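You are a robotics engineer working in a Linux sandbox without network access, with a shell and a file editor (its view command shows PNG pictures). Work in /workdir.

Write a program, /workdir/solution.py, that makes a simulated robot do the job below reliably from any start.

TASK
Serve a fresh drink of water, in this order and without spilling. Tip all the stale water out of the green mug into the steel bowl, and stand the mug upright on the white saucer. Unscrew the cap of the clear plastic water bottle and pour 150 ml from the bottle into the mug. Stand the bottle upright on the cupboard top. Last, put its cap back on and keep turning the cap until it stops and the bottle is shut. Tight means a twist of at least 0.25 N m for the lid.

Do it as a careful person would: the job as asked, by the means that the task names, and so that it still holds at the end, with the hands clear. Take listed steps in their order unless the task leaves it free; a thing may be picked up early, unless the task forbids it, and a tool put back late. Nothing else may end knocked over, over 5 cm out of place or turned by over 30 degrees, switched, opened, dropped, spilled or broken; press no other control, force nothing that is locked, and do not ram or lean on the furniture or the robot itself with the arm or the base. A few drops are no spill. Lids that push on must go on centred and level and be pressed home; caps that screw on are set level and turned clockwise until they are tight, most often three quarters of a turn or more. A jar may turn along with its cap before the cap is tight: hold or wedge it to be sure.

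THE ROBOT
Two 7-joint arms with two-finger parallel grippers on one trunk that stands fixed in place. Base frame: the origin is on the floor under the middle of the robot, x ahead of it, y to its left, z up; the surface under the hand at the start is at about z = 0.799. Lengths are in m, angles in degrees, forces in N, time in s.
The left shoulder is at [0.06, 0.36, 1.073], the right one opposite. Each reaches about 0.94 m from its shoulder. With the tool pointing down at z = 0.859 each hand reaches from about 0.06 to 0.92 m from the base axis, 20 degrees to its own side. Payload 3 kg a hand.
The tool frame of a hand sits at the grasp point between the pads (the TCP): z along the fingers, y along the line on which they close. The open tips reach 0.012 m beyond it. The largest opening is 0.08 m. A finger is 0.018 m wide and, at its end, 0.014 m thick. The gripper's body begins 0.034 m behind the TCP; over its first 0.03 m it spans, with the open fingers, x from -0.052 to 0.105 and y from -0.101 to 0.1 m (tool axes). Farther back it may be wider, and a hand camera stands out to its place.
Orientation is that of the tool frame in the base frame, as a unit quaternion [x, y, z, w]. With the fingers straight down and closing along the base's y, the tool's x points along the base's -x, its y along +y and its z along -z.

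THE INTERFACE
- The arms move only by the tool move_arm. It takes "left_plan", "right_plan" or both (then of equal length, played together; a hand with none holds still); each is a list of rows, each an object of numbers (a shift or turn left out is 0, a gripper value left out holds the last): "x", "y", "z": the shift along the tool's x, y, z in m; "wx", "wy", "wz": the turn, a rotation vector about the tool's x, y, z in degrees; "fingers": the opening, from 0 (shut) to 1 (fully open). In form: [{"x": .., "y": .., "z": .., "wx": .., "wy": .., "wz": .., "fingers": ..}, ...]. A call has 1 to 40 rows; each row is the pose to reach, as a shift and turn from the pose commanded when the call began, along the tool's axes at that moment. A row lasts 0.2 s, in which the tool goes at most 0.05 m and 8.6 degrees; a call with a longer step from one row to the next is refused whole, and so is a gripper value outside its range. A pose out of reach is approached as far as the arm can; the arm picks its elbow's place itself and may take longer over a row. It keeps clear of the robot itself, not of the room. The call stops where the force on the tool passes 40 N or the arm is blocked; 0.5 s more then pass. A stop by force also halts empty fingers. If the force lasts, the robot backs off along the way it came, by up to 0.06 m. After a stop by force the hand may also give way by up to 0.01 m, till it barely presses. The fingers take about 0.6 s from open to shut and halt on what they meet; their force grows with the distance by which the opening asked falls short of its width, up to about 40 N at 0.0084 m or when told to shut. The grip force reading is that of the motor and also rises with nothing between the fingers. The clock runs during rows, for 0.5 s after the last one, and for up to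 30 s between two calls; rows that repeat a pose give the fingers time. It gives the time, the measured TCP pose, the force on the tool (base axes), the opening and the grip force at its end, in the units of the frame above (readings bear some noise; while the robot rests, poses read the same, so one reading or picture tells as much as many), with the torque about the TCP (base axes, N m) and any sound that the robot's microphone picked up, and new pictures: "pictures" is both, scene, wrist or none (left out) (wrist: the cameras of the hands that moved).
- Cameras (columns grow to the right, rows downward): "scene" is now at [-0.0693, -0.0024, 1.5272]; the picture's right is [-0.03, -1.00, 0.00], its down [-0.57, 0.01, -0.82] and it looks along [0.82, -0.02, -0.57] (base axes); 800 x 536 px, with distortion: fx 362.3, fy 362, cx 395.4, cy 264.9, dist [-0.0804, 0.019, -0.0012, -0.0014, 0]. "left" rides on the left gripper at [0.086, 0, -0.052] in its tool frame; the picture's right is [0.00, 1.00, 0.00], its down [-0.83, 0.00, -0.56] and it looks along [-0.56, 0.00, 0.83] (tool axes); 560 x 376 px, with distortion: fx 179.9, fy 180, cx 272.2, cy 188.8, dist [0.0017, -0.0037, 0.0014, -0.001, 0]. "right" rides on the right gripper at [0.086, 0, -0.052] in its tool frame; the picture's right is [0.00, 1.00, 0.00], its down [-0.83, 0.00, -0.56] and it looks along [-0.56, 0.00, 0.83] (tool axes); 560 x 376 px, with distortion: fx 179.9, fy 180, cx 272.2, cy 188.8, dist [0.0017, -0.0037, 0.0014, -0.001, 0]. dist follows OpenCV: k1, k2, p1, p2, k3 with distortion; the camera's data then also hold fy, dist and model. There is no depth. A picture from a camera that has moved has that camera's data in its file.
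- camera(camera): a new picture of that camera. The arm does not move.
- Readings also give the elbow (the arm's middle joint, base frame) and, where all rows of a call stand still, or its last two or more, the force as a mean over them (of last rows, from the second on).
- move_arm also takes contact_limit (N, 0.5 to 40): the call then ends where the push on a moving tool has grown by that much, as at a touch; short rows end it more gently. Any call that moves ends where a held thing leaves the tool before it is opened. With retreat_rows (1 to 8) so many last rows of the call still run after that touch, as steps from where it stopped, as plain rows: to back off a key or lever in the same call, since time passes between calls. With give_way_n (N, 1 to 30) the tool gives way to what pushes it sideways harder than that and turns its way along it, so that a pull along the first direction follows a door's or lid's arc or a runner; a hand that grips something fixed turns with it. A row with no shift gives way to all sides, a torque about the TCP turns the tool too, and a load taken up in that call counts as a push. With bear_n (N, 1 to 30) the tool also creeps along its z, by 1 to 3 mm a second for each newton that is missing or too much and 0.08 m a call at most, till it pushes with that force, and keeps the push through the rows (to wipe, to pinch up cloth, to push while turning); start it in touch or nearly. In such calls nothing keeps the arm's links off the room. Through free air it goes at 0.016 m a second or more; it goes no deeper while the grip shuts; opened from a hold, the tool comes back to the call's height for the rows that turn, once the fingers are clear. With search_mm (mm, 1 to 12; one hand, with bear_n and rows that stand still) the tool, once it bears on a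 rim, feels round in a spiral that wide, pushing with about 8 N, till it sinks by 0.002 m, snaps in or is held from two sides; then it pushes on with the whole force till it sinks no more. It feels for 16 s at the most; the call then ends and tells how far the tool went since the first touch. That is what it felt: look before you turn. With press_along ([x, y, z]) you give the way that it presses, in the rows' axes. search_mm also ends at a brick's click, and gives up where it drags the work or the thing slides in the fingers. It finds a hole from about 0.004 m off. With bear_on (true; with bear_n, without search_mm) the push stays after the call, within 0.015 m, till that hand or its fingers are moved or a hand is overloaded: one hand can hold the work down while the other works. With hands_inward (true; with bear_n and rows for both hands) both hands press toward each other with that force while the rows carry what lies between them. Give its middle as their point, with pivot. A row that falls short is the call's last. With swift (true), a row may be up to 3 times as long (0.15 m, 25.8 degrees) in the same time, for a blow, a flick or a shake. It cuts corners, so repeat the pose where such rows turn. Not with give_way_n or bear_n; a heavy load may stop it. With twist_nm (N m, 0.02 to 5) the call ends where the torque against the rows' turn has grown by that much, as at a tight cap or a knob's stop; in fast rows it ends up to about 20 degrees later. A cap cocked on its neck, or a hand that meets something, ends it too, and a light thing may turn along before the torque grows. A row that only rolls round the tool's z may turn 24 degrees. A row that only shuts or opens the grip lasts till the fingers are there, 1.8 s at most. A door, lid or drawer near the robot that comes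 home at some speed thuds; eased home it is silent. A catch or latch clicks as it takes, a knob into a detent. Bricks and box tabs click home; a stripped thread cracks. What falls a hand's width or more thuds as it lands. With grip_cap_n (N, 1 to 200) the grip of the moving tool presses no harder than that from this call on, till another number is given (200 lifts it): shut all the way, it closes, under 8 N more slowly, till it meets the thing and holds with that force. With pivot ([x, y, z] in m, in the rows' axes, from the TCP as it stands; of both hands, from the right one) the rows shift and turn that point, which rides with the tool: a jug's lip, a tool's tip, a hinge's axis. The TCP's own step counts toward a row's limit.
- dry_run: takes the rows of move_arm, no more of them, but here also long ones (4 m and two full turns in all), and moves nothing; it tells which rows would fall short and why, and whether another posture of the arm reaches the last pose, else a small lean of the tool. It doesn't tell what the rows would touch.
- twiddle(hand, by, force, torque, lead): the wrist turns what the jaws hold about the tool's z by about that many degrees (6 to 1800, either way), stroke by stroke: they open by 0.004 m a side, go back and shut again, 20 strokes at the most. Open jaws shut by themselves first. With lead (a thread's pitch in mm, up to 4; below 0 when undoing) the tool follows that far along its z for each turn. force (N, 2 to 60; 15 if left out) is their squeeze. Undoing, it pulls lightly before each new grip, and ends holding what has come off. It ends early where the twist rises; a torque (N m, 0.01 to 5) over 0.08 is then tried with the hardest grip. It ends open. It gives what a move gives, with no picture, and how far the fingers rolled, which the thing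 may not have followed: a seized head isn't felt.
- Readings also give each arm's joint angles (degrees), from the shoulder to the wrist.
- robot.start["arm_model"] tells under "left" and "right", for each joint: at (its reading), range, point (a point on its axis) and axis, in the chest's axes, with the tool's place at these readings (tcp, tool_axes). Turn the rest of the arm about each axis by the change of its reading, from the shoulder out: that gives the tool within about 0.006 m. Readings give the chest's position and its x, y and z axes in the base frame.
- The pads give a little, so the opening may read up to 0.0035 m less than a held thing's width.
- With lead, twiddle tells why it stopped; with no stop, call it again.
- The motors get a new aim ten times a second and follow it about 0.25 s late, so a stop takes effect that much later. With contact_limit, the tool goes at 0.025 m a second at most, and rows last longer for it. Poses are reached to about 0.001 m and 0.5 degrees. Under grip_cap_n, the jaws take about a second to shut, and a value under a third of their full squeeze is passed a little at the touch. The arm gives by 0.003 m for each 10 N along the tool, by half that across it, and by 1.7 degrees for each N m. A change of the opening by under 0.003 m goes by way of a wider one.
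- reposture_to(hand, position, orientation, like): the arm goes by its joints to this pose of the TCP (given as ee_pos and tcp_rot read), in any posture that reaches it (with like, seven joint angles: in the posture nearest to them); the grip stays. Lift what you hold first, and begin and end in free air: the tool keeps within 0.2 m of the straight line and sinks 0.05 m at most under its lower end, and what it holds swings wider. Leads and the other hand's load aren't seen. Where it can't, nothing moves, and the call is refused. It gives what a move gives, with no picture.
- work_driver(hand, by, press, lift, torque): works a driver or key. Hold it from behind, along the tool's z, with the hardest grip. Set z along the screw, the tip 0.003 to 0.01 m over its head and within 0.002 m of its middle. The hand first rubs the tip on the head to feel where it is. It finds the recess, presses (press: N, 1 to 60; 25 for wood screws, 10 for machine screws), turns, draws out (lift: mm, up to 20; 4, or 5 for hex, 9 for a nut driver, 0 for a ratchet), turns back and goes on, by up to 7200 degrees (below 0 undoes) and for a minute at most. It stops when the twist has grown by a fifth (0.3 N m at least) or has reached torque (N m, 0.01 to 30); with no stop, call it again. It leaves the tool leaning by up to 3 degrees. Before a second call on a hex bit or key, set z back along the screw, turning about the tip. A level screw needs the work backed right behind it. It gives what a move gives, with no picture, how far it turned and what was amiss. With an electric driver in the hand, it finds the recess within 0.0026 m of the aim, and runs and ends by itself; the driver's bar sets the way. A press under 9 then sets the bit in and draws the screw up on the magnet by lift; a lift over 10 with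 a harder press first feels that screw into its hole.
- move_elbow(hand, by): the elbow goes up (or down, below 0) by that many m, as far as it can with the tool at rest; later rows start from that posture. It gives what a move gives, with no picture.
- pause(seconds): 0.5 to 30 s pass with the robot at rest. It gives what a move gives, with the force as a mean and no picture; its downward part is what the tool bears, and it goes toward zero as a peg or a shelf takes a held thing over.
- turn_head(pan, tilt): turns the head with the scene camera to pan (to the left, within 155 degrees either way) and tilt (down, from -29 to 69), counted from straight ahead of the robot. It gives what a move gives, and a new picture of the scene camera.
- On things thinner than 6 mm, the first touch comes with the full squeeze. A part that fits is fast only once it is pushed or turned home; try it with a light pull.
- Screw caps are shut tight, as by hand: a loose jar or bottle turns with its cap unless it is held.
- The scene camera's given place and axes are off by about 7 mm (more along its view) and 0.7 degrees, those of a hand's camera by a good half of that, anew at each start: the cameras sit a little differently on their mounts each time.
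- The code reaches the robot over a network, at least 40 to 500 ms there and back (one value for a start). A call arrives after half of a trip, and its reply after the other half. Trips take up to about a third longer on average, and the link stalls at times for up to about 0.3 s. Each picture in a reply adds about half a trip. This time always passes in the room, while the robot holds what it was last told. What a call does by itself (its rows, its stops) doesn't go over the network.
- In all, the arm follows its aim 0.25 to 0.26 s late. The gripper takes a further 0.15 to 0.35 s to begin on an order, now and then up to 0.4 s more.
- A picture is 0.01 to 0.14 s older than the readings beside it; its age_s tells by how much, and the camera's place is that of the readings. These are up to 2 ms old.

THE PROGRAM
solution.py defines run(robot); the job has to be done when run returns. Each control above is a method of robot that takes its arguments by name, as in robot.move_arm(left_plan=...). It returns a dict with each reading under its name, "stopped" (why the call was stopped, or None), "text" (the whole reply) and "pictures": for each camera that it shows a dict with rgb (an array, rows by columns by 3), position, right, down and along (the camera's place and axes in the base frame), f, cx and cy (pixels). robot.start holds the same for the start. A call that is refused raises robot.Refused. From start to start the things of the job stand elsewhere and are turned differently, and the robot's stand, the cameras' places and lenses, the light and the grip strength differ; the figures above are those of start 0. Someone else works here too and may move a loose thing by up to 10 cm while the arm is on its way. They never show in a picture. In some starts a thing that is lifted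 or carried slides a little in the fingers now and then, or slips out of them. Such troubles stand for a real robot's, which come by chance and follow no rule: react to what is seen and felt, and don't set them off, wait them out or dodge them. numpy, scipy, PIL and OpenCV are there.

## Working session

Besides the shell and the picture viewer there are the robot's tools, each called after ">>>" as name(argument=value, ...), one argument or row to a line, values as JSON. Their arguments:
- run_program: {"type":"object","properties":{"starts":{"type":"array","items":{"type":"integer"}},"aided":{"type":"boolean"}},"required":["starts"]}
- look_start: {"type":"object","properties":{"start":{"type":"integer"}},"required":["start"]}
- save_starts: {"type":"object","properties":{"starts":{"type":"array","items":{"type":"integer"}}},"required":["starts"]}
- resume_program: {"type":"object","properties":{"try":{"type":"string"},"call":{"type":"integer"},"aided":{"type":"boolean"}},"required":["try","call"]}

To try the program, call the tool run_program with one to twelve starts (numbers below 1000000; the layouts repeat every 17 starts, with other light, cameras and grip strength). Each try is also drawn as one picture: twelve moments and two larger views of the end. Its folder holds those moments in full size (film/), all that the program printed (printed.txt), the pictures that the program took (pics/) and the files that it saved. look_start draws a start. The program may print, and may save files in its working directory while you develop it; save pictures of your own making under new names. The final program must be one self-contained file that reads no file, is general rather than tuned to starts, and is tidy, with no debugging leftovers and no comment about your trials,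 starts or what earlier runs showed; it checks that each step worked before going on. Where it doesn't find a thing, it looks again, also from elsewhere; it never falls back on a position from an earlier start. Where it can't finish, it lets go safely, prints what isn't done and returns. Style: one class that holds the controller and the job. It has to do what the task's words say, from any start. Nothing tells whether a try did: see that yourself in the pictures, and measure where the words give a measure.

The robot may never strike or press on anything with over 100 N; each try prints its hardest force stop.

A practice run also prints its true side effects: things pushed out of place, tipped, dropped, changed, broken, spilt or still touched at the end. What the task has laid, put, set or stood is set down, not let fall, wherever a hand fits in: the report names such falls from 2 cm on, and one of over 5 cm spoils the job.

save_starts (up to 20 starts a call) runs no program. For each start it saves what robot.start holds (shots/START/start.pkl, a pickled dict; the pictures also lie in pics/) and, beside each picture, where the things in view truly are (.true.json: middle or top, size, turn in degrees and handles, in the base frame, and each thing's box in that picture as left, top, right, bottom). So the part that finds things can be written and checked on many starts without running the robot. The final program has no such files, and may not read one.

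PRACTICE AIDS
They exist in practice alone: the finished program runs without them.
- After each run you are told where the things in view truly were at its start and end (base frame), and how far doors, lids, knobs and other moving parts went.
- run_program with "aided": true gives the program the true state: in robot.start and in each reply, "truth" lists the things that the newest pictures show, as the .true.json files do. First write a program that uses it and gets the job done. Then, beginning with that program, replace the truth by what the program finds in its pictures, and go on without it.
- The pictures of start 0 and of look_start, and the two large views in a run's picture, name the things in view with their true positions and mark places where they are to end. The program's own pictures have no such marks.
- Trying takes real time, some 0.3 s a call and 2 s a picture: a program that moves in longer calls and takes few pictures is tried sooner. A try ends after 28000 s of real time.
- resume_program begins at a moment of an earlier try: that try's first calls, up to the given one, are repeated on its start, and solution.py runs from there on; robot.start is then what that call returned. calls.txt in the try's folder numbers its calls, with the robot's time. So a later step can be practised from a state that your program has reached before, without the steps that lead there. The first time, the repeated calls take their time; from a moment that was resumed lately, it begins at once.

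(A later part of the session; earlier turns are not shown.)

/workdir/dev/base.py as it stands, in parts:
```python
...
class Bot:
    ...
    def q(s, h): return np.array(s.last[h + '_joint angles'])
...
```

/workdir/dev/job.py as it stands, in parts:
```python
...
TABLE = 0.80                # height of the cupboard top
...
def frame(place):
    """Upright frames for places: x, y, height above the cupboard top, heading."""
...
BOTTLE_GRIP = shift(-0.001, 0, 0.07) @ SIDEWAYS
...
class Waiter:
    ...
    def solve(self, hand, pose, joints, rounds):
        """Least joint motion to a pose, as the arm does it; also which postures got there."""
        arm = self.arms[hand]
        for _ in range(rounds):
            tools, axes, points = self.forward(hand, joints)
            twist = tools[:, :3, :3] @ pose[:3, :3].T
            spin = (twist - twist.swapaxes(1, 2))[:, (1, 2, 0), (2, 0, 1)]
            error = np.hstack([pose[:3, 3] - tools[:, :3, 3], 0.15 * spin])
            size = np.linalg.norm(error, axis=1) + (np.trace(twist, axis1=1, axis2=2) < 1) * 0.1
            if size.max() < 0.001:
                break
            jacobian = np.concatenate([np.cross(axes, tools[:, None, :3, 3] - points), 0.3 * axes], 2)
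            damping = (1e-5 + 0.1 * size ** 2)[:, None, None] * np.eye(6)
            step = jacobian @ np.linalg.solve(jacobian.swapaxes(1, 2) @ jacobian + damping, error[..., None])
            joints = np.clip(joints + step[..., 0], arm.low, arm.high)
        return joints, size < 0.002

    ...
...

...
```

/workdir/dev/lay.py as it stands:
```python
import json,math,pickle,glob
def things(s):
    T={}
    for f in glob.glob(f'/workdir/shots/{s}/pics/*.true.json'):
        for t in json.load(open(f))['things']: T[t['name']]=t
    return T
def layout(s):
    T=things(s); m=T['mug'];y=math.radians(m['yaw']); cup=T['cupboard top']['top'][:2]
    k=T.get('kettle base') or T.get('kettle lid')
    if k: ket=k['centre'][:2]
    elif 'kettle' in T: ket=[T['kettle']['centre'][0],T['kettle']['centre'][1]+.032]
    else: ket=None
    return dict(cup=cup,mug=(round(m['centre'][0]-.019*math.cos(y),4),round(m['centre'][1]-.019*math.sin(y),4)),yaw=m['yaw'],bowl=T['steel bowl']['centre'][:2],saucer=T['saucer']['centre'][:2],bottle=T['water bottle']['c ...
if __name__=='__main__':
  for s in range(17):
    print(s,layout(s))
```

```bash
            return None
        costs = self.strain(hand, poses, joints, ignore) + 0.03 * np.abs(joints - now).sum(1)
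        return joints[costs.argmin()] if costs.min() < np.inf else None

    # ----------------------------------------------------------------- paths

    @staticmethod
    def spread(poses, step, degrees):
        """The poses with enough others between them."""
        path = [poses[0]]
        for first, second in zip(poses[:-1], poses[1:]):
            change = np.linalg.inv(first) @ second
            spin = Rotation.from_matrix(change[:3, :3]).as_rotvec()
            count = math.ceil(max(np.linalg.norm(change[:3, 3]) / step,
                                  np.degrees(np.linalg.norm(spin)) / degrees) - 1e-3)
            for share in np.arange(1, count + 1) / max(count, 1):
                part = shift(*(share * change[:3, 3]))
                part[:3, :3] = Rotation.from_rotvec(share * spin).as_matrix()
                path.append(first @ part)
        return np.array(path)

    def route(self, hold, start, goal):
        """Tool poses of a low, short and free way between two places, or None."""
        start, goal = np.asarray(start, float), np.asarray(goal, float)
        lowest = min(start[2], goal[2])
        heights = sorted({max(h, lowest) for h in (0, 0.045, 0.1, 0.15, 0.25, start[2], goal[2])})
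        detours = [(0, 0)] + [d * toward(a) for d in (0.06, 0.13, 0.2) for a in range(0, 360, 45)]
        ways = []
        for height, detour, share in itertools.product(heights, detours, (0.5, 0, 1)):
            up, over = start.copy(), goal.copy()
            up[2], over[2] = max(start[2], height), max(goal[2], height)
            via = (up + over) / 2 + (*detour, 0, (share - 0.5) * (goal[3] - start[3]))
            ways.append((start, up, via, over, goal))
        ways = np.array(ways)
        efforts = np.linalg.norm(np.diff(ways) * 0 + 0, axis=-1).sum(-1) if False else \
            np.linalg.norm(np.diff(ways, axis=1) * (1, 1, 1, 0.001), axis=-1).sum(1)
        if hold.name:
            efforts += 3 * ways[:, 2, 2] + 3 * np.maximum(self.front + 0.02 - ways[:, 2, 0], 0)
        least = min(0.005, self.clearance(frame([start, goal]) @ hold.grip, hold).min() - 0.002)
        best, best_cost = None, np.inf
        for k in np.argsort(efforts, kind='stable'):
            if efforts[k] >= best_cost:
                break
            along = np.r_[0, np.cumsum(np.linalg.norm(np.diff(ways[k], axis=0) * (1, 1, 1, 0.002), axis=1))]
            marks = np.unique(np.r_[along, np.arange(0, along[-1], 0.02)].round(4))
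            poses = frame(np.stack([np.interp(marks, along, column) for column in ways[k].T], 1)) @ hold.grip
            gaps = self.clearance(poses, hold)
            cost = efforts[k] + 0.1 * self.crowding(gaps).sum()
            if gaps.min() >= least and cost < best_cost:
                best, best_cost = poses, cost
        return best

    def overhead(self, hand, hold, place):
        """The place from which the hand comes down to this one: high, and at an easy reach."""
        tool = (frame(place) @ hold.grip)[:3, 3]
        ray = tool[:2] - self.shoulder(hand)
        reach = np.linalg.norm(ray)
        return place + np.r_[ray * (np.clip(reach, 0.55, 0.68) / reach - 1), HIGH - tool[2], 0]

    def tilted(self, hold, lip, heading, way, tilt):
        """Tool poses that tip the load about its lip, at x, y and heights; way 1 is to the left."""
        radius, height = LIPS[hold.name]
        places = np.stack(np.broadcast_arrays(*lip, heading), -1)
        return frame(places) @ turn('x', -way * tilt) @ shift(0, -way * radius, -height) @ hold.grip

    def tipping(self, hold, target, heading, way, tilts, sweep=0.0):
        """A pouring path with the lip as low as there is room; it comes in from sweep away."""
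        heights = np.arange(0.36, 0.12, -0.005)
        spots, lows = [], []
        for tilt in tilts:
            back = sweep * (1 - math.sin(math.radians(min(tilt * 1.4, 90))))
            spots.append(target - back * toward(heading + 90 * way))
            poses = self.tilted(hold, (*spots[-1], heights), heading, way, tilt)
            free = (self.clearance(poses, hold) > 0.02) & (poses[:, 2, 3] > TABLE + 0.1)
            lows.append(heights[max(np.cumprod(free).sum() - 1, 0)])
        lows = np.maximum.accumulate(lows[::-1])[::-1]
        return np.array([self.tilted(hold, (*spot, low), heading, way, tilt)
                         for spot, low, tilt in zip(spots, lows, tilts)])

    # ---------------------------------------------------------------- motion

    def call(self, control, **arguments):
        try:
            reply = getattr(self.robot, control)(**arguments)
        except self.robot.Refused as refusal:
            raise RuntimeError(f'{control} was refused: {refusal}') from refusal
        self.readings.update(reply)
        return reply

    def pose(self, hand):
        pose = shift(*self.readings[hand + '_ee_pos'])
        pose[:3, :3] = Rotation.from_quat(self.readings[hand + '_tcp_rot']).as_matrix()
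        return pose

    def joints(self, hand):
        return np.radians([self.readings[hand + '_joint angles']])

    def width(self, hand):
        return self.readings[hand + '_gripper_width']

    @staticmethod
    def place_of(pose, hold):
        pose = pose @ np.linalg.inv(hold.grip)
        return np.r_[pose[:3, 3] - (0, 0, TABLE), bearing(pose[:3, 0])]

    def place(self, hand):
        return self.place_of(self.pose(hand), self.holds[hand])

    def move(self, hand, poses, speed=0.12, rate=35, fingers=None, **options):
        """Follow the poses; False if the arm was stopped on the way."""
        path = self.spread([self.pose(hand), *poses], speed * ROW_TIME, rate * ROW_TIME)
        path = path[1:] if len(path) > 1 else path
        for part in np.array_split(path, math.ceil(len(path) / 40)):
            changes = np.linalg.inv(self.pose(hand)) @ part
            spins = Rotation.from_matrix(changes[:, :3, :3]).as_rotvec(degrees=True)
            rows = [dict(zip(('x', 'y', 'z', 'wx', 'wy', 'wz'), row))
                    for row in np.hstack([changes[:, :3, 3], spins]).tolist()]
            if fingers is not None:
                rows = [dict(row, fingers=fingers / 0.08) for row in rows]
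            if self.call('move_arm', **{hand + '_plan': rows}, **options)['stopped']:
                return False
        return True

    def follow(self, hand, poses, **options):
        """Follow a path through free air to its end, and check that the load is still there."""
        if not self.move(hand, poses, **options):
            raise RuntimeError(f'the {hand} arm was stopped: {self.readings["stopped"]}')
        if np.linalg.norm(self.pose(hand)[:3, 3] - poses[-1][:3, 3]) > 0.015:
            raise RuntimeError(f'the {hand} arm fell short')
        self.check_load(hand)

    def can_follow(self, hand, poses):
        return self.strain(hand, [self.pose(hand), *poses], self.joints(hand), [self.holds[hand].name])[0] < np.inf

    def way_to(self, hand, goal):
        start = self.place(hand)
        return self.route(self.holds[hand], start, np.r_[goal[:3], start[3] + wrap(goal[3] - start[3])])

    def travel(self, hand, goal):
        path = self.way_to(hand, goal)
        if path is None:
            raise RuntimeError(f'there is no free way for the {hand} hand')
        self.follow(hand, path[1:] if len(path) > 1 else path, fingers=self.free_opening(hand))

    def free_opening(self, hand):
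        hold = self.holds[hand]
        return None if hold.name or (hand == 'right' and not self.shut) else hold.opening

    def rise(self, hand):
        if self.pose(hand)[2, 3] < HIGH - 0.02:
            self.travel(hand, self.overhead(hand, self.holds[hand], self.place(hand)))

    def reposture(self, hand, pose, joints):
        self.call('reposture_to', hand=hand, position=pose[:3, 3].tolist(), like=np.degrees(joints).tolist(),
                  orientation=Rotation.from_matrix(pose[:3, :3]).as_quat().tolist())

    def grip(self, hand, opening):
        self.call('move_arm', **{hand + '_plan': [{'fingers': opening / 0.08}]})
        return self.width(hand)

    def weigh(self, hand, seconds):
        return -self.call('pause', seconds=seconds)[hand + '_mean force'][2]

    def check_load(self, hand):
        hold = self.holds[hand]
        if hold.name and self.width(hand) < 0.6 * hold.opening:
            self.holds[hand] = self.hold(hold.grip)
            raise RuntimeError(f'the {hold.name} slipped out of the fingers')

    def watch(self, hand, spot):
        """Bring an empty hand to where its camera sees the spot from that hand's side."""
        self.rise(hand)
        self.holds[hand] = self.hold(DOWNWARD)
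        ray = np.array([spot[0], spot[1] + 0.27 * OUTWARD[hand]]) - self.shoulder(hand)
        tool = self.shoulder(hand) + ray * min(1, 0.68 / np.linalg.norm(ray))
        pose = frame((*tool, 1.2 - TABLE, -80 * OUTWARD[hand])) @ DOWNWARD
        joints = self.best_posture(hand, [pose])
        if joints is None:
            raise RuntimeError(f'the {hand} hand finds no place to look from')
        self.reposture(hand, pose, joints)

#SIGHT

    # ------------------------------------------------------ taking and putting

    def plan_take(self, hand, name, grip, opening, heading, onward):
        """The way in to a grip, in a posture that also suits the onward path; or None."""
        place = np.r_[self.places[name][:3], heading]
        waiting = self.hold(grip @ shift(z=-0.06), opening)
        way_in = self.route(waiting, self.overhead(hand, waiting, place), place)
        if way_in is None:
            return None
        joints = self.best_posture(hand, [*way_in, frame(place) @ grip, *onward], [name])
        if joints is None:
            return None
        return SimpleNamespace(hand=hand, name=name, grip=grip, waiting=waiting, place=place,
                               entry=way_in[0], joints=joints)

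    def approach_gap(self, places, grip, opening, name):
        """Free space round a hand that closes in on the thing at each of the places."""
        poses = frame(places)[:, None] @ grip @ np.array([shift(z=-back) for back in (0, 0.03, 0.06)])
        return self.clearance(poses, self.hold(grip, opening), [name]).min(1)

    def aim(self, plan):
        """Look at the thing again and give the place to grip it at, unless it was moved."""
        before = self.places[plan.name].copy()
        self.look([plan.name], [plan.hand])
        now = self.places[plan.name]
        if np.linalg.norm(now[:2] - plan.place[:2]) > 0.015 or abs(wrap(now[3] - before[3])) > 25:
            raise RuntimeError(f'the {plan.name} is no longer where it was')
        return np.r_[now[:3], plan.place[3]]

    def take(self, plan, width):
        """Close in on a thing, looking on the way, and grip it where it is that wide."""
        hand, name = plan.hand, plan.name
        self.rise(hand)
        self.reposture(hand, plan.entry, plan.joints)
        self.holds[hand] = plan.waiting
        self.travel(hand, self.aim(plan))
        goal = frame(self.aim(plan)) @ plan.grip
        self.holds[hand] = self.hold(plan.grip, plan.waiting.opening)
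        self.follow(hand, [goal @ shift(z=-0.04)])
        self.move(hand, [goal], speed=0.025, contact_limit=5)
        if np.linalg.norm(self.pose(hand)[:3, 3] - goal[:3, 3]) > 0.005:
            raise RuntimeError(f'the fingers met something on the way to the {name}')
        self.confirm_between_fingers(plan)
        if abs(self.grip(hand, 0) - width) > 0.004:
            raise RuntimeError(f'the fingers did not close on the {name}')
        self.holds[hand] = self.hold(plan.grip, width, name, self.places[name][3] - plan.place[3])

    def lift(self, hand):
        self.follow(hand, [shift(z=0.025) @ self.pose(hand)], speed=0.04)
        hold = self.holds[hand]
        if self.weigh(hand, 1) < 1.5:
            raise RuntimeError(f'the {hold.name} did not come up with the hand')

    def set_down(self, hand, level=0.0):
        """Lower the load straight down until it stands."""
        hold, place = self.holds[hand], self.place(hand)
        place[2] = level - 0.008
        if self.move(hand, [frame(place) @ hold.grip], speed=0.015, contact_limit=3):
            raise RuntimeError(f'the {hold.name} found nothing to stand on')
        self.places[hold.name] = self.place(hand) * (1, 1, 0, 1) + (0, 0, level, hold.heading)

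    def let_go(self, hand):
        """Open the fingers and draw the hand back from what was between them."""
        hold = self.holds[hand]
        opening = 0.036 if hold.opening < 0.05 else 0.08
        self.grip(hand, opening)
        self.holds[hand] = self.hold(hold.grip, opening)
        self.move(hand, [self.pose(hand) @ shift(z=-0.06)], speed=0.06)

    def spots(self, name, ignore=()):
        """Places near the front edge with room for the thing, and how much room each has."""
        spots = np.array(list(itertools.product(self.front + np.arange(0.055, 0.2, 0.015),
                                                np.arange(-0.2, 0.4, 0.015))))
        centres = np.c_[spots, np.full(len(spots), TABLE)][:, None]
        room = self.gap(centres, SHAPES[name][0][1], self.blocks([name, *ignore])[1:])
        keep = (room > 0.012) & self.is_bare(spots, name)
        return spots[keep], room[keep]

    # --------------------------------------------------------------- the mug

    def mug_pours(self, hand, hold):
        """Ways to tip the mug over the bowl, the nearest to its middle first."""
        ray = self.places['bowl'][:2] - self.shoulder(hand)
        way = -OUTWARD[hand]
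        for short, swing in itertools.product((0.01, 0.025, 0.04), (25, 45, 0)):
            if np.linalg.norm(ray) - short < 0.935:
                heading = bearing(ray) - way * swing
                lip = self.places['bowl'][:2] - short * toward(bearing(ray)) - 0.012 * toward(heading + 90 * way)
                path = self.tipping(hold, lip, heading, way, np.arange(0, 121, 10))
                if path[-1, 2, 3] < TABLE + 0.25:
                    yield path

    def saucer_places(self, hand, hold):
        """Places for the mug just above the saucer, the roomiest first."""
        saucer = self.places['saucer']
        swings = np.arange(-15, 76, 5)
        headings = bearing(saucer[:2] - self.shoulder(hand)) + OUTWARD[hand] * swings
        places = np.stack(np.broadcast_arrays(*saucer[:2], 0.006, headings), 1)
        gaps = np.minimum(self.approach_gap(places + (0, 0, 0.02, 0), hold.grip, 0.08, 'mug'),
                          self.clearance(frame(places) @ hold.grip, hold, ['saucer']))
        costs = self.crowding(gaps) + 0.002 * np.abs(swings - 30)
        return [places[k] + (0, 0, 0.035, 0) for k in np.argsort(costs) if gaps[k] > 0.004]

    def mug_onward(self, hand, hold, place):
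        """The whole path of the gripped mug, by way of the bowl to the saucer; or None."""
        path, place = [], place + (0, 0, 0.025, 0)
        if not self.mug_emptied:
            pour = next(self.mug_pours(hand, hold), None)
            if pour is None:
                return None
            over_bowl = self.place_of(pour[0], hold)
            way = self.route(hold, place, over_bowl)
            if way is None:
                return None
            path, place = [*way, *pour, *pour[::-1]], over_bowl
        for goal in self.saucer_places(hand, hold)[:3]:
            way = self.route(hold, place, goal)
            if way is not None:
                return [*path, *way, frame(goal - (0, 0, 0.035, 0)) @ hold.grip]
        return None

    def side_costs(self, hand, places):
        """How well the mug can be gripped from the side at these places and headings."""
        gaps = self.approach_gap(places, MUG_GRIP, 0.08, 'mug')
        rays = places[:, :2] - self.shoulder(hand)
        swings = OUTWARD[hand] * wrap(places[:, 3] - bearing(rays))
        return np.where(gaps > 0.008, self.crowding(gaps) + ((swings - 25) / 70) ** 2, np.inf)

    def plan_mug_grip(self, hand):
        """A grip round the mug's body with the handle on the far side, or None."""
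        mug = self.places['mug']
        turns = np.arange(-55, 56, 5.0)
        places = np.stack(np.broadcast_arrays(*mug[:3], wrap(mug[3] + turns)), 1)
        costs = self.side_costs(hand, places) + (turns / 100) ** 2
        for k in np.argsort(costs)[:4]:
            if costs[k] < 1.2:
                onward = self.mug_onward(hand, self.hold(MUG_GRIP, 0.078, 'mug', -turns[k]), places[k])
                plan = onward and self.plan_take(hand, 'mug', MUG_GRIP, 0.08, places[k, 3], onward)
                if plan:
                    return plan
        return None

    def plan_pinch(self, goal):
        """A pinch on the rim from above that takes the mug to the goal, with its path; or None."""
        mug = self.places['mug']
        change = np.r_[goal[:2] - mug[:2], -mug[2], wrap(goal[3] - mug[3])]
        options = []
        for hand, lean, side in itertools.product(OTHER, (0, 20), (-1, 1)):
            grip = shift(0, side * 0.0365, 0.071) @ turn('y', -lean) @ DOWNWARD
            headings = np.arange(-180, 180, 15.0)
            headings = headings[np.abs(wrap(headings + side * 90 - mug[3])) > 45]
            places = np.stack(np.broadcast_arrays(*mug[:3], headings), 1)
            both = np.stack([places, places + change])
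            gaps = np.minimum(*(self.approach_gap(each, grip, 0.036, 'mug') for each in both))
            wrists = (frame(both) @ grip @ shift(z=-0.21))[..., :3, 3] - self.arms[hand].points[0]
            reach = np.linalg.norm(wrists, axis=-1).max(0)
            costs = self.crowding(gaps) + 0.02 * lean + 8 * np.maximum(reach - 0.7, 0) \
                + np.abs(wrap(both[..., 3])).max(0) / 500
            options += [(cost, hand, grip, place) for cost, place, gap, far in zip(costs, places, gaps, reach)
                        if gap > 0.01 and far < 0.785]
        for _, hand, grip, place in sorted(options, key=lambda option: option[0])[:6]:
            hold = self.hold(grip, 0.006, 'mug', mug[3] - place[3])
            way = self.route(hold, place + (0, 0, 0.025, 0), place + change + (0, 0, 0.025, 0))
            if way is not None:
                end = frame(place + change) @ grip
                plan = self.plan_take(hand, 'mug', grip, 0.036, place[3], [*way, end, end @ shift(z=-0.06)])
                if plan:
                    return plan, way
        return None

    def plan_restaging(self, hand):
        """Where and how to move the mug so that this hand can grip its body, or None."""
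        mug = self.places['mug']
        spots, room = self.spots('mug')
        headings = np.arange(-40, 61, 10.0) * -OUTWARD[hand]
        places = np.array([(*spot, 0, heading) for spot in spots for heading in headings]).reshape(-1, 4)
        handles = places[:, 3] + np.clip(wrap(mug[3] - places[:, 3]), -30, 30)
        goals = np.c_[places[:, :3], handles]
        standing = self.hold(np.eye(4), name='mug')
        gaps = self.gap(self.centres(frame(goals), standing.load), standing.load[:, 3], self.blocks(['mug'])[1:])
        costs = self.side_costs(hand, places) + 2 * self.crowding(gaps) + np.abs(wrap(handles - mug[3])) / 400 \
            + 2 * np.linalg.norm(places[:, :2] - mug[:2], axis=1)
        for _ in range(8):
            if not np.any(costs < np.inf):
                break
            k = costs.argmin()
            pinch = self.plan_pinch(goals[k])
            if pinch:
                self.places['mug'] = goals[k]
                grippable = self.plan_mug_grip(hand)
                self.places['mug'] = mug
                if grippable:
                    return pinch
            costs[np.linalg.norm((places - places[k]) * (1, 1, 1, 0.001), axis=1) < 0.035] = np.inf
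        return None

    def take_mug(self):
        """Get the mug's body into a hand, turning the mug first if need be; gives that hand."""
        for hand in ('right', 'left'):
            plan = self.plan_mug_grip(hand)
            pinch = None if plan else self.plan_restaging(hand)
            if pinch:
                pinching, way = pinch
                self.take(pinching, 0.006)
                self.lift(pinching.hand)
                self.follow(pinching.hand, way, speed=0.1)
                self.set_down(pinching.hand)
                self.let_go(pinching.hand)
                self.look(['mug'], [pinching.hand])
                plan = self.plan_mug_grip(hand)
                if not plan:
                    raise RuntimeError('the mug still cannot be gripped from the side')
            if plan:
                self.watch(OTHER[hand], self.places['saucer'][:2] + (0, 0.05 * OUTWARD[OTHER[hand]]))
                self.take(plan, 0.078)
                self.lift(hand)
                return hand
        raise RuntimeError('there is no room to grip the mug')

    def carry(self, hand, goals):
        """Take the load to the first of the goals, each a path, that the arm can follow to its end."""
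        for path in goals:
            way = self.way_to(hand, self.place_of(path[0], self.holds[hand]))
            if way is not None and self.can_follow(hand, [*way, *path]):
                self.follow(hand, way)
                return path
        raise RuntimeError(f'the {self.holds[hand].name} cannot be brought where it is needed')

    def carry_to(self, hand, name, goals):
        """Carry the load to a thing, and after it if it has been moved meanwhile."""
        for _ in range(3):
            before = self.places[name][:2].copy()
            path = self.carry(hand, goals())
            self.look([name], [OTHER[hand]])
            if np.linalg.norm(self.places[name][:2] - before) < 0.006:
                return path
        raise RuntimeError(f'the {name} does not stay in one place')

    def empty_mug(self, hand):
        self.look(['bowl', 'saucer', 'bottle'], OTHER)
        pour = self.carry_to(hand, 'bowl', lambda: self.mug_pours(hand, self.holds[hand]))
        self.follow(hand, pour[1:7])
        self.follow(hand, pour[7:], rate=12)
        self.weigh(hand, 4)
        self.follow(hand, pour[-2::-1])
        self.mug_emptied = True

    def stand_mug_on_saucer(self, hand):
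        hold = self.holds[hand]
        goals = lambda: [[frame(place) @ hold.grip] for place in self.saucer_places(hand, hold)]
        goal = self.carry_to(hand, 'saucer', goals)[0]
        self.follow(hand, [shift(z=-0.01) @ goal])
        self.set_down(hand, 0.006)
        self.let_go(hand)
        self.look(['mug', 'saucer'], OTHER)
        self.rise(hand)

    def mug_is_on_saucer(self):
        return np.linalg.norm(self.places['mug'][:2] - self.places['saucer'][:2]) < 0.02

    def serve_mug(self):
        hand = self.take_mug()
        if not self.mug_emptied:
            self.empty_mug(hand)
        self.stand_mug_on_saucer(hand)

    # ------------------------------------------------------------ the bottle

    def bottle_costs(self, places):
        """How well the left hand can grip the bottle at these places and headings."""
        gaps = self.approach_gap(places, BOTTLE_GRIP, 0.08, 'bottle')
        swings = wrap(bearing(places[:, :2] - self.shoulder('left')) - places[:, 3])
        return np.where(gaps > 0.008, self.crowding(gaps) + ((swings - 25) / 70) ** 2, np.inf)

    def work_places(self):
        """Places where the left hand can hold the bottle and the right reaches its cap, best first."""
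        bottle = self.places['bottle']
        spots, room = self.spots('bottle')
        spots, room = np.vstack([bottle[:2], spots]), np.r_[0.03, room]
        headings = np.arange(-70, 1, 10.0)
        places = np.array([(*spot, 0, heading) for spot in spots for heading in headings])
        reach = np.linalg.norm(places[:, :2] - self.shoulder('right'), axis=1)
        costs = self.bottle_costs(places) + np.repeat(self.crowding(room - 0.015), len(headings)) \
            + 20 * np.maximum(reach - 0.73, 0) + np.linalg.norm(places[:, :2] - bottle[:2], axis=1)
        return [places[k] for k in np.argsort(costs)[:40:4] if costs[k] < np.inf and reach[k] < 0.775]

    def bottle_pour(self, hold, swing=35):
        """The bottle's path from upright before the mug to level with its lip over the mug."""
        mug = self.places['mug'][:2]
        heading = bearing(mug - self.shoulder('left')) - swing
        lip = mug - 0.013 * toward(heading + 90)
        return self.tipping(hold, lip, heading, 1, np.arange(0, 91, 5), sweep=0.14)

    def plan_bottle_grip(self):
        bottle = self.places['bottle']
        hold = self.hold(BOTTLE_GRIP, 0.06, 'bottle')
        pour = self.bottle_pour(hold)
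        places = np.stack(np.broadcast_arrays(*bottle[:3], np.arange(-90, 41, 10.0)), 1)
        costs = self.bottle_costs(places)
        up = (0, 0, 0.025, 0)
        for work, k in itertools.product(self.work_places()[:3], np.argsort(costs)[:4]):
            if costs[k] < np.inf:
                there = self.route(hold, places[k] + up, work + up)
                onward = self.route(hold, work + up, self.place_of(pour[0], hold))
                if there is not None and onward is not None:
                    path = [*there, frame(work) @ hold.grip, *onward, *pour]
                    plan = self.plan_take('left', 'bottle', BOTTLE_GRIP, 0.08, places[k, 3], path)
                    if plan:
                        return plan, work
        raise RuntimeError('there is no room to grip the bottle')

    def stand_bottle(self, work):
        """Stand the bottle at the work place, let it settle, and hold it there."""
        self.travel('left', work + (0, 0, 0.025, 0))
        self.set_down('left')
        self.grip('left', 0.08)
        self.move('left', [frame(self.places['bottle']) @ BOTTLE_GRIP], speed=0.05)
        self.holds['left'] = self.hold(BOTTLE_GRIP, 0.06, 'bottle')
        self.grip('left', 0)
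        self.check_load('left')

    def take_bottle(self):
        """Get the bottle into the left hand, standing at a work place; gives that place."""
        plan, work = self.plan_bottle_grip()
        self.take(plan, 0.06)
        if np.linalg.norm(work[:2] - plan.place[:2]) < 0.001:
            return self.place('left') * (1, 1, 0, 1)
        self.lift('left')
        self.stand_bottle(work)
        return work

    def unscrew(self):
        """Take the cap off the held bottle and keep it in the right hand."""
        place = np.r_[self.places['bottle'][:3], 45]
        waiting = self.hold(CAP_GRIP @ shift(z=-0.035), 0.06)
        entry = frame(self.overhead('right', waiting, place)) @ waiting.grip
        joints = self.best_posture('right', [entry, frame(place) @ CAP_GRIP], ['bottle'])
        if joints is None:
            raise RuntimeError('the right hand does not reach the cap')
        self.rise('right')
        self.reposture('right', entry, joints)
        self.holds['right'] = waiting
        self.travel('right', place)
        self.look(['bottle'], ['right'])
        goal = frame(np.r_[self.places['bottle'][:3], 45]) @ CAP_GRIP
        self.follow('right', [goal @ shift(z=-0.025)])
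        self.move('right', [goal], speed=0.025, contact_limit=5)
        self.holds['right'] = self.hold(CAP_GRIP, 0.06)
        if abs(self.grip('right', 0) - 0.031) > 0.003:
            raise RuntimeError('the fingers did not close on the cap')
        self.tight_height = self.pose('right')[2, 3]
        for _ in range(3):
            reply = self.call('twiddle', hand='right', by=-720, force=40, lead=-3, torque=2)
            if self.width('right') < 0.034:
                break
        else:
            raise RuntimeError('the cap does not come off')
        self.shut = False
        self.holds['right'] = self.hold(CAP_GRIP, 0.031)
        self.cap_offset = self.place('right') - self.place('left')
        self.move('right', [shift(z=0.03) @ self.pose('right')], speed=0.025, contact_limit=8)
        self.look_at_neck('off')

    def hover(self, spot):
        """Hold the right hand high over a spot, turned as it is."""
        place = np.r_[spot[:2], 0, self.place('right')[3]]
        self.travel('right', self.overhead('right', self.holds['right'], place))

    def fill_mug(self):
        """Pour from the bottle in steps, weighing it after each."""
        self.hover(self.places['mug'])
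        self.look(['mug', 'saucer'], ['right'])
        self.lift('left')
        pour = self.carry_to('left', 'mug', lambda: (self.bottle_pour(self.holds['left'], swing)
                                                     for swing in (35, 20, 50, 5)))
        self.follow('left', pour[1:14], rate=20)
        self.look_at_neck('tilted')
        full = self.weigh('left', 30)
        path = self.spread(pour, 1, 0.1)
        tilt, poured = 65.0, 0.0
        for _ in range(12):
            missing = DRINK_ML - poured
            if missing < 5:
                break
            tilt = min(90, max(79, tilt + missing / ML_PER_DEGREE * (0.6 if missing > 35 else 1)) if poured else max(80, tilt + 1.5))
            self.follow('left', [path[min(int(tilt * 10), len(path) - 1)]], rate=5, speed=0.03)
            self.weigh('left', 5)
            poured = (full - self.weigh('left', 6 if missing > 70 else 20)) / NEWTON_PER_ML
            print('tilt', tilt, 'poured', poured)
        self.follow('left', pour[15::-1], rate=20)
        self.poured = poured
        print('after', (full - self.weigh('left', 20)) / NEWTON_PER_ML)

    def screw_on(self):
        """Seat the cap on the held bottle and turn it until it is tight."""
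        place = self.place('left') * (1, 1, 1, 0) + self.cap_offset * (1, 1, 1, 0)
        place[3] = self.place('right')[3]
        self.travel('right', place + (0, 0, 0.03, 0))
        self.look_at_neck('on')
        goal = frame(place) @ CAP_GRIP
        self.follow('right', [shift(z=0.012) @ goal], speed=0.05)
        self.move('right', [shift(z=-0.008) @ goal], speed=0.01, contact_limit=4)
        print('seat', self.pose('right')[2, 3] - self.tight_height)
        if self.pose('right')[2, 3] > self.tight_height + 0.007:
            self.call('move_arm', right_plan=[{}] * 5, bear_n=8, search_mm=6)
            print('search', self.pose('right')[2, 3] - self.tight_height)
        for _ in range(3):
            reply = self.call('move_arm', right_plan=[{'wz': 10.0 * k} for k in range(1, 10)], bear_n=6, twist_nm=0.4)
            print('turn', self.pose('right')[2, 3] - self.tight_height, reply['stopped'])
            if reply['stopped']:
                break
        pose = self.pose('right')
        if self.move('right', [shift(z=0.008) @ pose], speed=0.008, contact_limit=8):
            raise RuntimeError('the cap has not taken the thread')
        self.move('right', [pose], speed=0.01)
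        reply = self.call('twiddle', hand='right', by=720, force=30, lead=3, torque=0.5)
        print(reply['text'][-120:], self.pose('right')[2, 3] - self.tight_height)
        self.shut = True

    def serve_water(self):
        self.watch('right', self.places['bottle'][:2] - (0, 0.1))
        work = self.take_bottle()
        self.unscrew()
        self.fill_mug()
        self.stand_bottle(work)
        self.screw_on()
        for hand in ('right', 'left'):
            self.holds[hand].opening = 0.08
            self.let_go(hand)
            self.rise(hand)

    # --------------------------------------------------------------- the job

    def free_hands(self):
        for hand in OTHER:
            if self.holds[hand].name:
                self.set_down(hand)
            if self.pose(hand)[2, 3] < HIGH - 0.02:
                self.let_go(hand)
                self.look(['mug', 'bottle'], OTHER)
                self.rise(hand)

    def do_job(self):
        self.survey()
        for _ in range(ATTEMPTS):
            try:
                if not (self.mug_emptied and self.mug_is_on_saucer()):
                    self.serve_mug()
                elif not self.poured:
                    self.serve_water()
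                else:
                    return
            except RuntimeError as trouble:
                print('Trouble:', trouble)
                self.free_hands()
                self.look(['mug', 'bottle', 'saucer', 'bowl'], OTHER)
        print('not done')


def run(robot):
    Waiter(robot).do_job()
E
python3 - <<'E'
import re
s=open('/workdir/dev/job.py').read()
s=s.replace("""        efforts = np.linalg.norm(np.diff(ways) * 0 + 0, axis=-1).sum(-1) if False else \\
            np.linalg.norm(np.diff(ways, axis=1) * (1, 1, 1, 0.001), axis=-1).sum(1)
""","""        efforts = np.linalg.norm(np.diff(ways, axis=1) * (1, 1, 1, 0.001), axis=-1).sum(1)
""")
open('/workdir/dev/job.py','w').write(s)
E
cat > sight0.py <<'E'
    # truth-based stand-in
    def init_sight(self):
        self.truth = {}
    def snap(self, camera, tag=''):
        reply = self.call('camera', camera=camera)
        T = reply.get('truth') or []
        if isinstance(T, dict): T = T['things']
        self.truth.update({t['name']: t for t in T})
        return reply
    def adopt(self, names):
        T = self.truth
        for n in names:
            if n == 'mug':
                m = T['mug']; self.places[n] = np.r_[np.array(m['centre'][:2]) - 0.019 * toward(m['yaw']), m['foot_top_z'][0] - TABLE if m['foot_top_z'][0] < 0.81 else 0, m['yaw']]
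            else:
                t = T[{'bowl': 'steel bowl', 'saucer': 'saucer', 'bottle': 'water bottle'}[n]]
                self.places[n] = np.r_[t['centre'][:2], 0, 0]
    def look(self, names, hands):
        for h in hands: self.snap(h, '+'.join(names))
        self.adopt(names)
    def look_at_neck(self, tag):
        self.snap('right', 'neck_' + tag)
    def confirm_between_fingers(self, plan):
        self.aim(plan)
    def is_bare(self, spots, name):
        return np.ones(len(spots), bool)
    def survey(self):
        T = self.robot.start['truth']
        if isinstance(T, dict): T = T['things']
        self.truth.update({t['name']: t for t in T})
        self.fixtures = [(0.8, 0, 0.25, 0.8, 0, TABLE)]
        self.watch('left', (0.68, 0.06)); self.watch('right', (0.68, 0.06))
        self.look(['mug', 'bowl', 'saucer', 'bottle'], ['left', 'right', 'scene'])
        x, y = self.truth['cupboard top']['top'][:2]
        self.front = x - 0.21
        self.places['kettle'] = np.array([x + 0.04, y + 0.448, 0, -90])
        self.fixtures = [(x, y, 0.226, 0.6, 0, TABLE), (x + 0.73, 0, 0.5, 2, 0, 3), (0, 0, 0, 0, 0.15, 1.6),
                         (x - 0.08, y - 0.17, 0.07, 0.07, 0, 0.9), (x - 0.08, y - 0.17, 0, 0, 0.045, 0.925)]
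E
cat > build.py <<'E'
import sys
def build(sight='sight0.py', aid=None):
    s=open('/workdir/dev/job.py').read().replace('#SIGHT\n',open('/workdir/dev/'+sight).read())
    if aid: s+='\n\n'+open('/workdir/dev/'+aid).read()
    return s
if __name__=='__main__':
    open('/workdir/solution.py','w').write(build(*sys.argv[1:]))
E
cat > fake.py <<'E'
import sys,pickle,time,math,numpy as np
from build import build
from lay import layout
from scipy.spatial.transform import Rotation
G={}; exec(compile(build('sight0.py'),'job','exec'),G); globals().update({k:v for k,v in G.items() if not k.startswith('__')})
np.set_printoptions(precision=3,suppress=True,linewidth=200)
class Fake:
    class Refused(Exception): pass
    def __init__(s,k,lay=None,verbose=True):
        s.start=pickle.load(open(f'/workdir/shots/{k}/start.pkl','rb')); s.L=L=lay or layout(k); s.v=verbose
        s.obj={'mug':frame((*L['mug'],0,L['yaw'])),'bottle':frame((*L['bottle'],0,0))}
        s.q={h:np.radians([s.start[h+'_joint angles']]) for h in OTHER}; s.w={h:0.08 for h in OTHER}; s.held={h:None for h in OTHER}
        s.t=0; s.out=0; s.start['truth']=s.truth(); s.capoff=False; s.minmargin=99; s.mingap=9; s.ev=[]; s.maxlift={}
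    def truth(s):
        m=s.obj['mug']; y=bearing(m[:3,0]); L=s.L
        return [dict(name='mug',centre=list(m[:2,3]+0.019*toward(y)),yaw=y,foot_top_z=[m[2,3]]),dict(name='water bottle',centre=list(s.obj['bottle'][:2,3])),dict(name='steel bowl',centre=L['bowl']),dict(name='saucer',centre=L['saucer']),dict(name='cupboard top',top=L['cup'])]
    def pose(s,h): return s.W.forward(h,s.q[h])[0][0]
    def reply(s,stopped=None,**kw):
        r=dict(t=s.t,stopped=stopped,text='',pictures={},**kw)
        for h in OTHER:
            P=s.pose(h); r[h+'_ee_pos']=list(P[:3,3]); r[h+'_tcp_rot']=list(Rotation.from_matrix(P[:3,:3]).as_quat()); r[h+'_joint angles']=list(np.degrees(s.q[h][0])); r[h+'_gripper_width']=s.w[h]
            r[h+'_mean force']=[0,0,-(4.1-s.out*.00981) if s.held[h] else 0]; r[h+'_grip_force']=40 if s.w[h]<0.079 else 0
        return r
    def camera(s,camera): return dict(truth=s.truth(),pictures={})
    def pause(s,seconds): s.t+=seconds; return s.reply()
    def twiddle(s,hand,by,**kw):
        s.t+=20; P=s.pose(hand)
        if by<0:
            while s.q[hand][0,6]>np.radians(-190):
                P=P@turn('z',-5); s.q[hand],ok=s.W.solve(hand,P,s.q[hand],20)
            s.q[hand],ok=s.W.solve(hand,shift(z=0.008)@P,s.q[hand],20); s.capoff=True
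        else: s.w[hand]=0.039
        r=s.reply(); r['text']='the twist at the wrist rose to the torque asked for'; return r
    def reposture_to(s,hand,position,orientation,like):
        q0=s.q[hand]; s.q[hand]=np.radians([like]); s.t+=3.4
        Q=q0+np.linspace(0,1,20)[:,None]*(s.q[hand]-q0); T=s.W.forward(hand,Q)[0]
        g=min(s.W.clearance(T,s.W.hold(DOWNWARD)).min(),s.W.gap(*s.W.arm_spheres(hand,Q),s.W.blocks()).min())
        if s.v: print('   repo',hand,np.array(position),np.round(like),'gap %.3f'%g,'zmin %.3f'%T[:,2,3].min())
        if g<0.02: s.ev.append('repo gap %.3f'%g)
        return s.reply()
    def move_arm(s,left_plan=None,right_plan=None,contact_limit=None,**kw):
        h='left' if left_plan else 'right'; plan=left_plan or right_plan; P0=s.pose(h); s.t+=0.7; assert 1<=len(plan)<=40
        prev=P0
        for row in plan:
            D=shift(*(row.get(k,0) for k in 'xyz')); D[:3,:3]=Rotation.from_rotvec([row.get('w'+k,0) for k in 'xyz'],degrees=True).as_matrix(); P=P0@D
            d=np.linalg.inv(prev)@P; prev=P
            assert np.linalg.norm(d[:3,3])<=0.05 and (np.degrees(Rotation.from_matrix(d[:3,:3]).magnitude())<=8.6 or set(row)=={'wz'})
            s.q[h],ok=s.W.solve(h,P,s.q[h],30); s.t+=0.2
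            a=s.W.arms[h]; m=np.degrees(np.minimum(s.q[h]-a.low,a.high-s.q[h])); 
            if m.min()<s.minmargin: s.minmargin=m.min(); s.mj=(h,int(m.argmin())+1,round(s.t))
            if not ok[0]: s.ev.append('short %s t%.0f'%(h,s.t)); break
            if 'fingers' in row:
                f=row['fingers']*0.08
                if f>0.001:
                    s.w[h]=f
                    if s.held[h]: s.obj[s.held[h][0]]=frame(np.r_[s.obj[s.held[h][0]][:2,3],s.obj[s.held[h][0]][2,3]-TABLE,bearing(s.obj[s.held[h][0]][:3,0])]); s.held[h]=None
                else:
                    s.w[h]=0
                    for n,o in s.obj.items():
                        r=P[:3,3]-o[:3,3]; rr=np.hypot(*r[:2])
                        if n=='bottle' and rr<0.01 and r[2]>0.2: s.w[h]=0.0305
                        elif rr<0.045 and r[2]<0.13: s.w[h]=0.06 if n=='bottle' else 0.078 if rr<0.015 else 0.006; s.held[h]=(n,np.linalg.inv(P)@o)
                    if s.v: print('   grip',h,s.w[h],P[:3,3],np.degrees(s.q[h][0]).round())
            if s.held[h]:
                n,rel=s.held[h]; o=s.obj[n]=P@rel; tilt=np.degrees(np.arccos(np.clip(o[2,2],-1,1)))
                if tilt<1: s.maxlift[n]=max(s.maxlift.get(n,0),round(o[2,3]-TABLE,3))
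                if n=='bottle': s.out=max(s.out,(tilt-79.3)*24)
                lvl=TABLE+(0.006 if np.linalg.norm(o[:2,3]-s.L['saucer'])<0.03 else 0)
                if contact_limit and o[2,3]<lvl and P[2,3]<P0[2,3]:
                    s.q[h],ok=s.W.solve(h,shift(z=lvl-o[2,3])@P,s.q[h],30); s.obj[n]=s.pose(h)@rel; 
                    if s.v: print('   down',n,s.obj[n][:3,3],'%.0f'%bearing(o[:3,0]),np.degrees(s.q[h][0]).round())
                    return s.reply('touch')
            if h=='right' and s.capoff and contact_limit and abs(P[2,3]-1.021)<0.002 and abs(P0[2,3]-1.021)>0 and (P[2,3]<P0[2,3] or contact_limit==8 and getattr(s,'turned',0)): return s.reply('touch')
        if 'twist_nm' in kw: s.turned=1
        if h=='right' and contact_limit==8 and getattr(s,'turned',0): return s.reply('touch')
        return s.reply()
def go(k,lay=None,v=True):
    f=Fake(k,lay,v); W=Waiter(f); f.W=W; t=time.time()
    G['print']=print if v else (lambda *a: f.ev.append(' '.join(map(str,a))) if str(a[0]).startswith(('Trouble','not')) else None)
    try: W.do_job()
    except RuntimeError as e: f.ev.append('FATAL '+str(e))
    print(k,'cpu %.1f sim %.0f margin %.1f'%(time.time()-t,f.t,f.minmargin),getattr(f,'mj',None),f.maxlift,f.ev[:5],flush=True)
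    return f,W
if __name__=='__main__':
    for k in map(int,sys.argv[2:]): go(k,v=sys.argv[1]=='v')
E
python3 fake.py v 0
```

```text
   repo left [0.68 0.33 1.2 ] [  3.  11.  -0.  85.   0.  84. -77.] gap 0.359 zmin 1.162
   repo right [ 0.68 -0.21  1.2 ] [ 14.  15.  -0.  80.   0.  85. -66.] gap 0.393 zmin 1.196
   repo right [0.599 0.054 1.15 ] [ 19.  25.  24.  75. -10.  82. -32.] gap 0.119 zmin 1.150
   grip right 0.006 [0.618 0.069 0.871] [ 21.  42.  20.  89. -17.  52. -28.]
   down mug [0.651 0.055 0.8  ] -20 [   2.   51.   40.   84.  -36.   58. -151.]
   repo left [0.691 0.212 1.2  ] [ 10.  17.   4.  77.  -1.  86. -66.] gap 0.148 zmin 1.200
   repo right [0.585 0.043 1.15 ] [  -4.    4.   47.  123. -130.   47.  -41.] gap 0.100 zmin 1.148
   grip right 0.078 [0.644 0.054 0.87 ] [   9.   47.   35.  113. -156.   74.  -33.]
   down mug [ 0.691 -0.108  0.806] -53 [   5.   45.   33.  114. -131.   88.  -34.]
   repo right [ 0.645 -0.197  1.2  ] [-25.  12.  46.  89.  -8.  83. -59.] gap 0.110 zmin 1.150
   repo left [0.598 0.212 1.15 ] [ -6. -15.  13. 144. 136.  51.  36.] gap 0.111 zmin 1.150
   grip left 0.06 [0.644 0.174 0.87 ] [ -4.  32.  12. 132. 144.  72.   4.]
   down bottle [0.636 0.085 0.8  ] -10 [  1.  35.  15. 126. 141.  69.   5.]
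   grip left 0.06 [0.632 0.081 0.871] [ -8.  36.  29. 130. 164.  69. -12.]
   repo right [0.598 0.056 1.15 ] [  6.  29.  44.  75. -20.  84.   3.] gap 0.129 zmin 1.150
   grip right 0.0305 [0.636 0.085 1.016] [ 11.  42.  39.  74. -26.  73.   6.]
tilt 80 poured 33.007879329068366
tilt 83.34263201916947 poured 112.20622540801602
tilt 84.42245415036902 poured 138.60567910174703
tilt 84.96504085980963 poured 150.60543140197365
after 150.60543140197365
   down bottle [0.639 0.088 0.8  ] -28 [-15.  39.  30. 125. 137.  63.  -0.]
   grip left 0.06 [0.635 0.086 0.871] [-15.  39.  30. 125. 137.  63.  -0.]
seat 0.005354497969566996
turn 0.005465170129986152 None
turn 0.0056147554412537826 None
turn 0.005773993772411279 None
the twist at the wrist rose to the torque asked for 0.005774496873176771
0 cpu 6.1 sim 354 margin 0.0 ('left', 5, 113) {'mug': np.float64(0.095), 'bottle': np.float64(0.031)} ['short left t113', 'short right t148']
```

```bash
cd /workdir/dev; python3 - <<'E'
s=open('job.py').read()
s=s.replace("""        self.move('left', [frame(self.places['bottle']) @ BOTTLE_GRIP], speed=0.05)
""","""        self.move('left', [frame(self.place('left') * (1, 1, 0, 1)) @ BOTTLE_GRIP], speed=0.05)
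""")
s=s.replace("if size.max() < 0.001:","if size.max() < 0.0003:")
open('job.py','w').write(s)
s=open('fake.py').read()
s=s.replace("s.ev.append('short %s t%.0f'%(h,s.t))","s.ev.append('short %s t%.0f %s %s'%(h,s.t,P[:3,3],np.degrees(s.q[h][0]).round()))")
s=s.replace("round(o[2,3]-TABLE,3)","round(float(o[2,3]-TABLE),3)")
open('fake.py','w').write(s)
E
(python3 fake.py q 0 1 2 3 4 5 6 7 8 > /tmp/a.txt & python3 fake.py q 9 10 11 12 13 14 15 16 > /tmp/b.txt; wait; cat /tmp/a.txt /tmp/b.txt)
```

```text
0 cpu 5.4 sim 353 margin 0.0 ('right', 7, 147) {'mug': 0.095, 'bottle': 0.032} ['short right t147 [ 0.69  -0.106  1.149] [ -26.   50.   82.   72.  -49.   95. -209.]']
1 cpu 10.1 sim 468 margin 0.0 ('right', 7, 149) {'mug': 0.095, 'bottle': 0.032} ['Trouble: the mug still cannot be gripped from the side', 'short right t149 [ 0.685 -0.133  1.14 ] [ -32.   50.   85.   79.  -50.   94. -209.]', 'Trouble: the right arm fell short', 'short right t204 [ 0.686 -0.135  1.141] [ -33.   50.   86.   78.  -50.   94. -209.]', 'Trouble: the right arm fell short']
2 cpu 8.2 sim 356 margin 0.0 ('right', 7, 148) {'mug': 0.095, 'bottle': 0.045} ['Trouble: the mug still cannot be gripped from the side']
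3 cpu 4.9 sim 330 margin 0.0 ('right', 7, 123) {'mug': 0.1, 'bottle': 0.032} []
4 cpu 7.2 sim 355 margin 0.0 ('right', 7, 148) {'mug': 0.1, 'bottle': 0.032} []
5 cpu 6.1 sim 354 margin 0.0 ('right', 7, 147) {'mug': 0.095, 'bottle': 0.032} []
6 cpu 63.6 sim 109 margin 12.5 ('right', 5, 45) {'mug': 0.1} ['Trouble: the mug still cannot be gripped from the side', 'Trouble: there is no room to grip the bottle', 'Trouble: there is no room to grip the bottle', 'Trouble: there is no room to grip the bottle', 'Trouble: there is no room to grip the bottle']
7 cpu 17.6 sim 364 margin 3.2 ('right', 7, 156) {'mug': 0.25, 'bottle': 0.045} ['Trouble: the mug still cannot be gripped from the side']
8 cpu 4.5 sim 357 margin 0.0 ('right', 7, 35) {'mug': 0.1, 'bottle': 0.032} ['repo gap 0.011']
9 cpu 4.8 sim 351 margin 2.9 ('right', 7, 146) {'mug': 0.095, 'bottle': 0.032} []
10 cpu 7.2 sim 357 margin 0.5 ('right', 7, 150) {'mug': 0.1, 'bottle': 0.045} ['Trouble: the mug still cannot be gripped from the side']
11 cpu 3.9 sim 327 margin 2.0 ('right', 7, 121) {'mug': 0.095, 'bottle': 0.032} []
12 cpu 10.6 sim 352 margin 0.0 ('right', 7, 146) {'mug': 0.095, 'bottle': 0.032} []
13 cpu 3.3 sim 329 margin 0.0 ('right', 7, 121) {'mug': 0.1, 'bottle': 0.032} []
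14 cpu 7.3 sim 357 margin 0.4 ('left', 7, 34) {'mug': 0.1, 'bottle': 0.045} ['Trouble: the mug still cannot be gripped from the side', 'repo gap 0.014']
15 cpu 5.8 sim 354 margin 0.0 ('right', 7, 147) {'mug': 0.1, 'bottle': 0.032} []
16 cpu 4.7 sim 351 margin 0.0 ('right', 7, 145) {'mug': 0.095, 'bottle': 0.032} []
```

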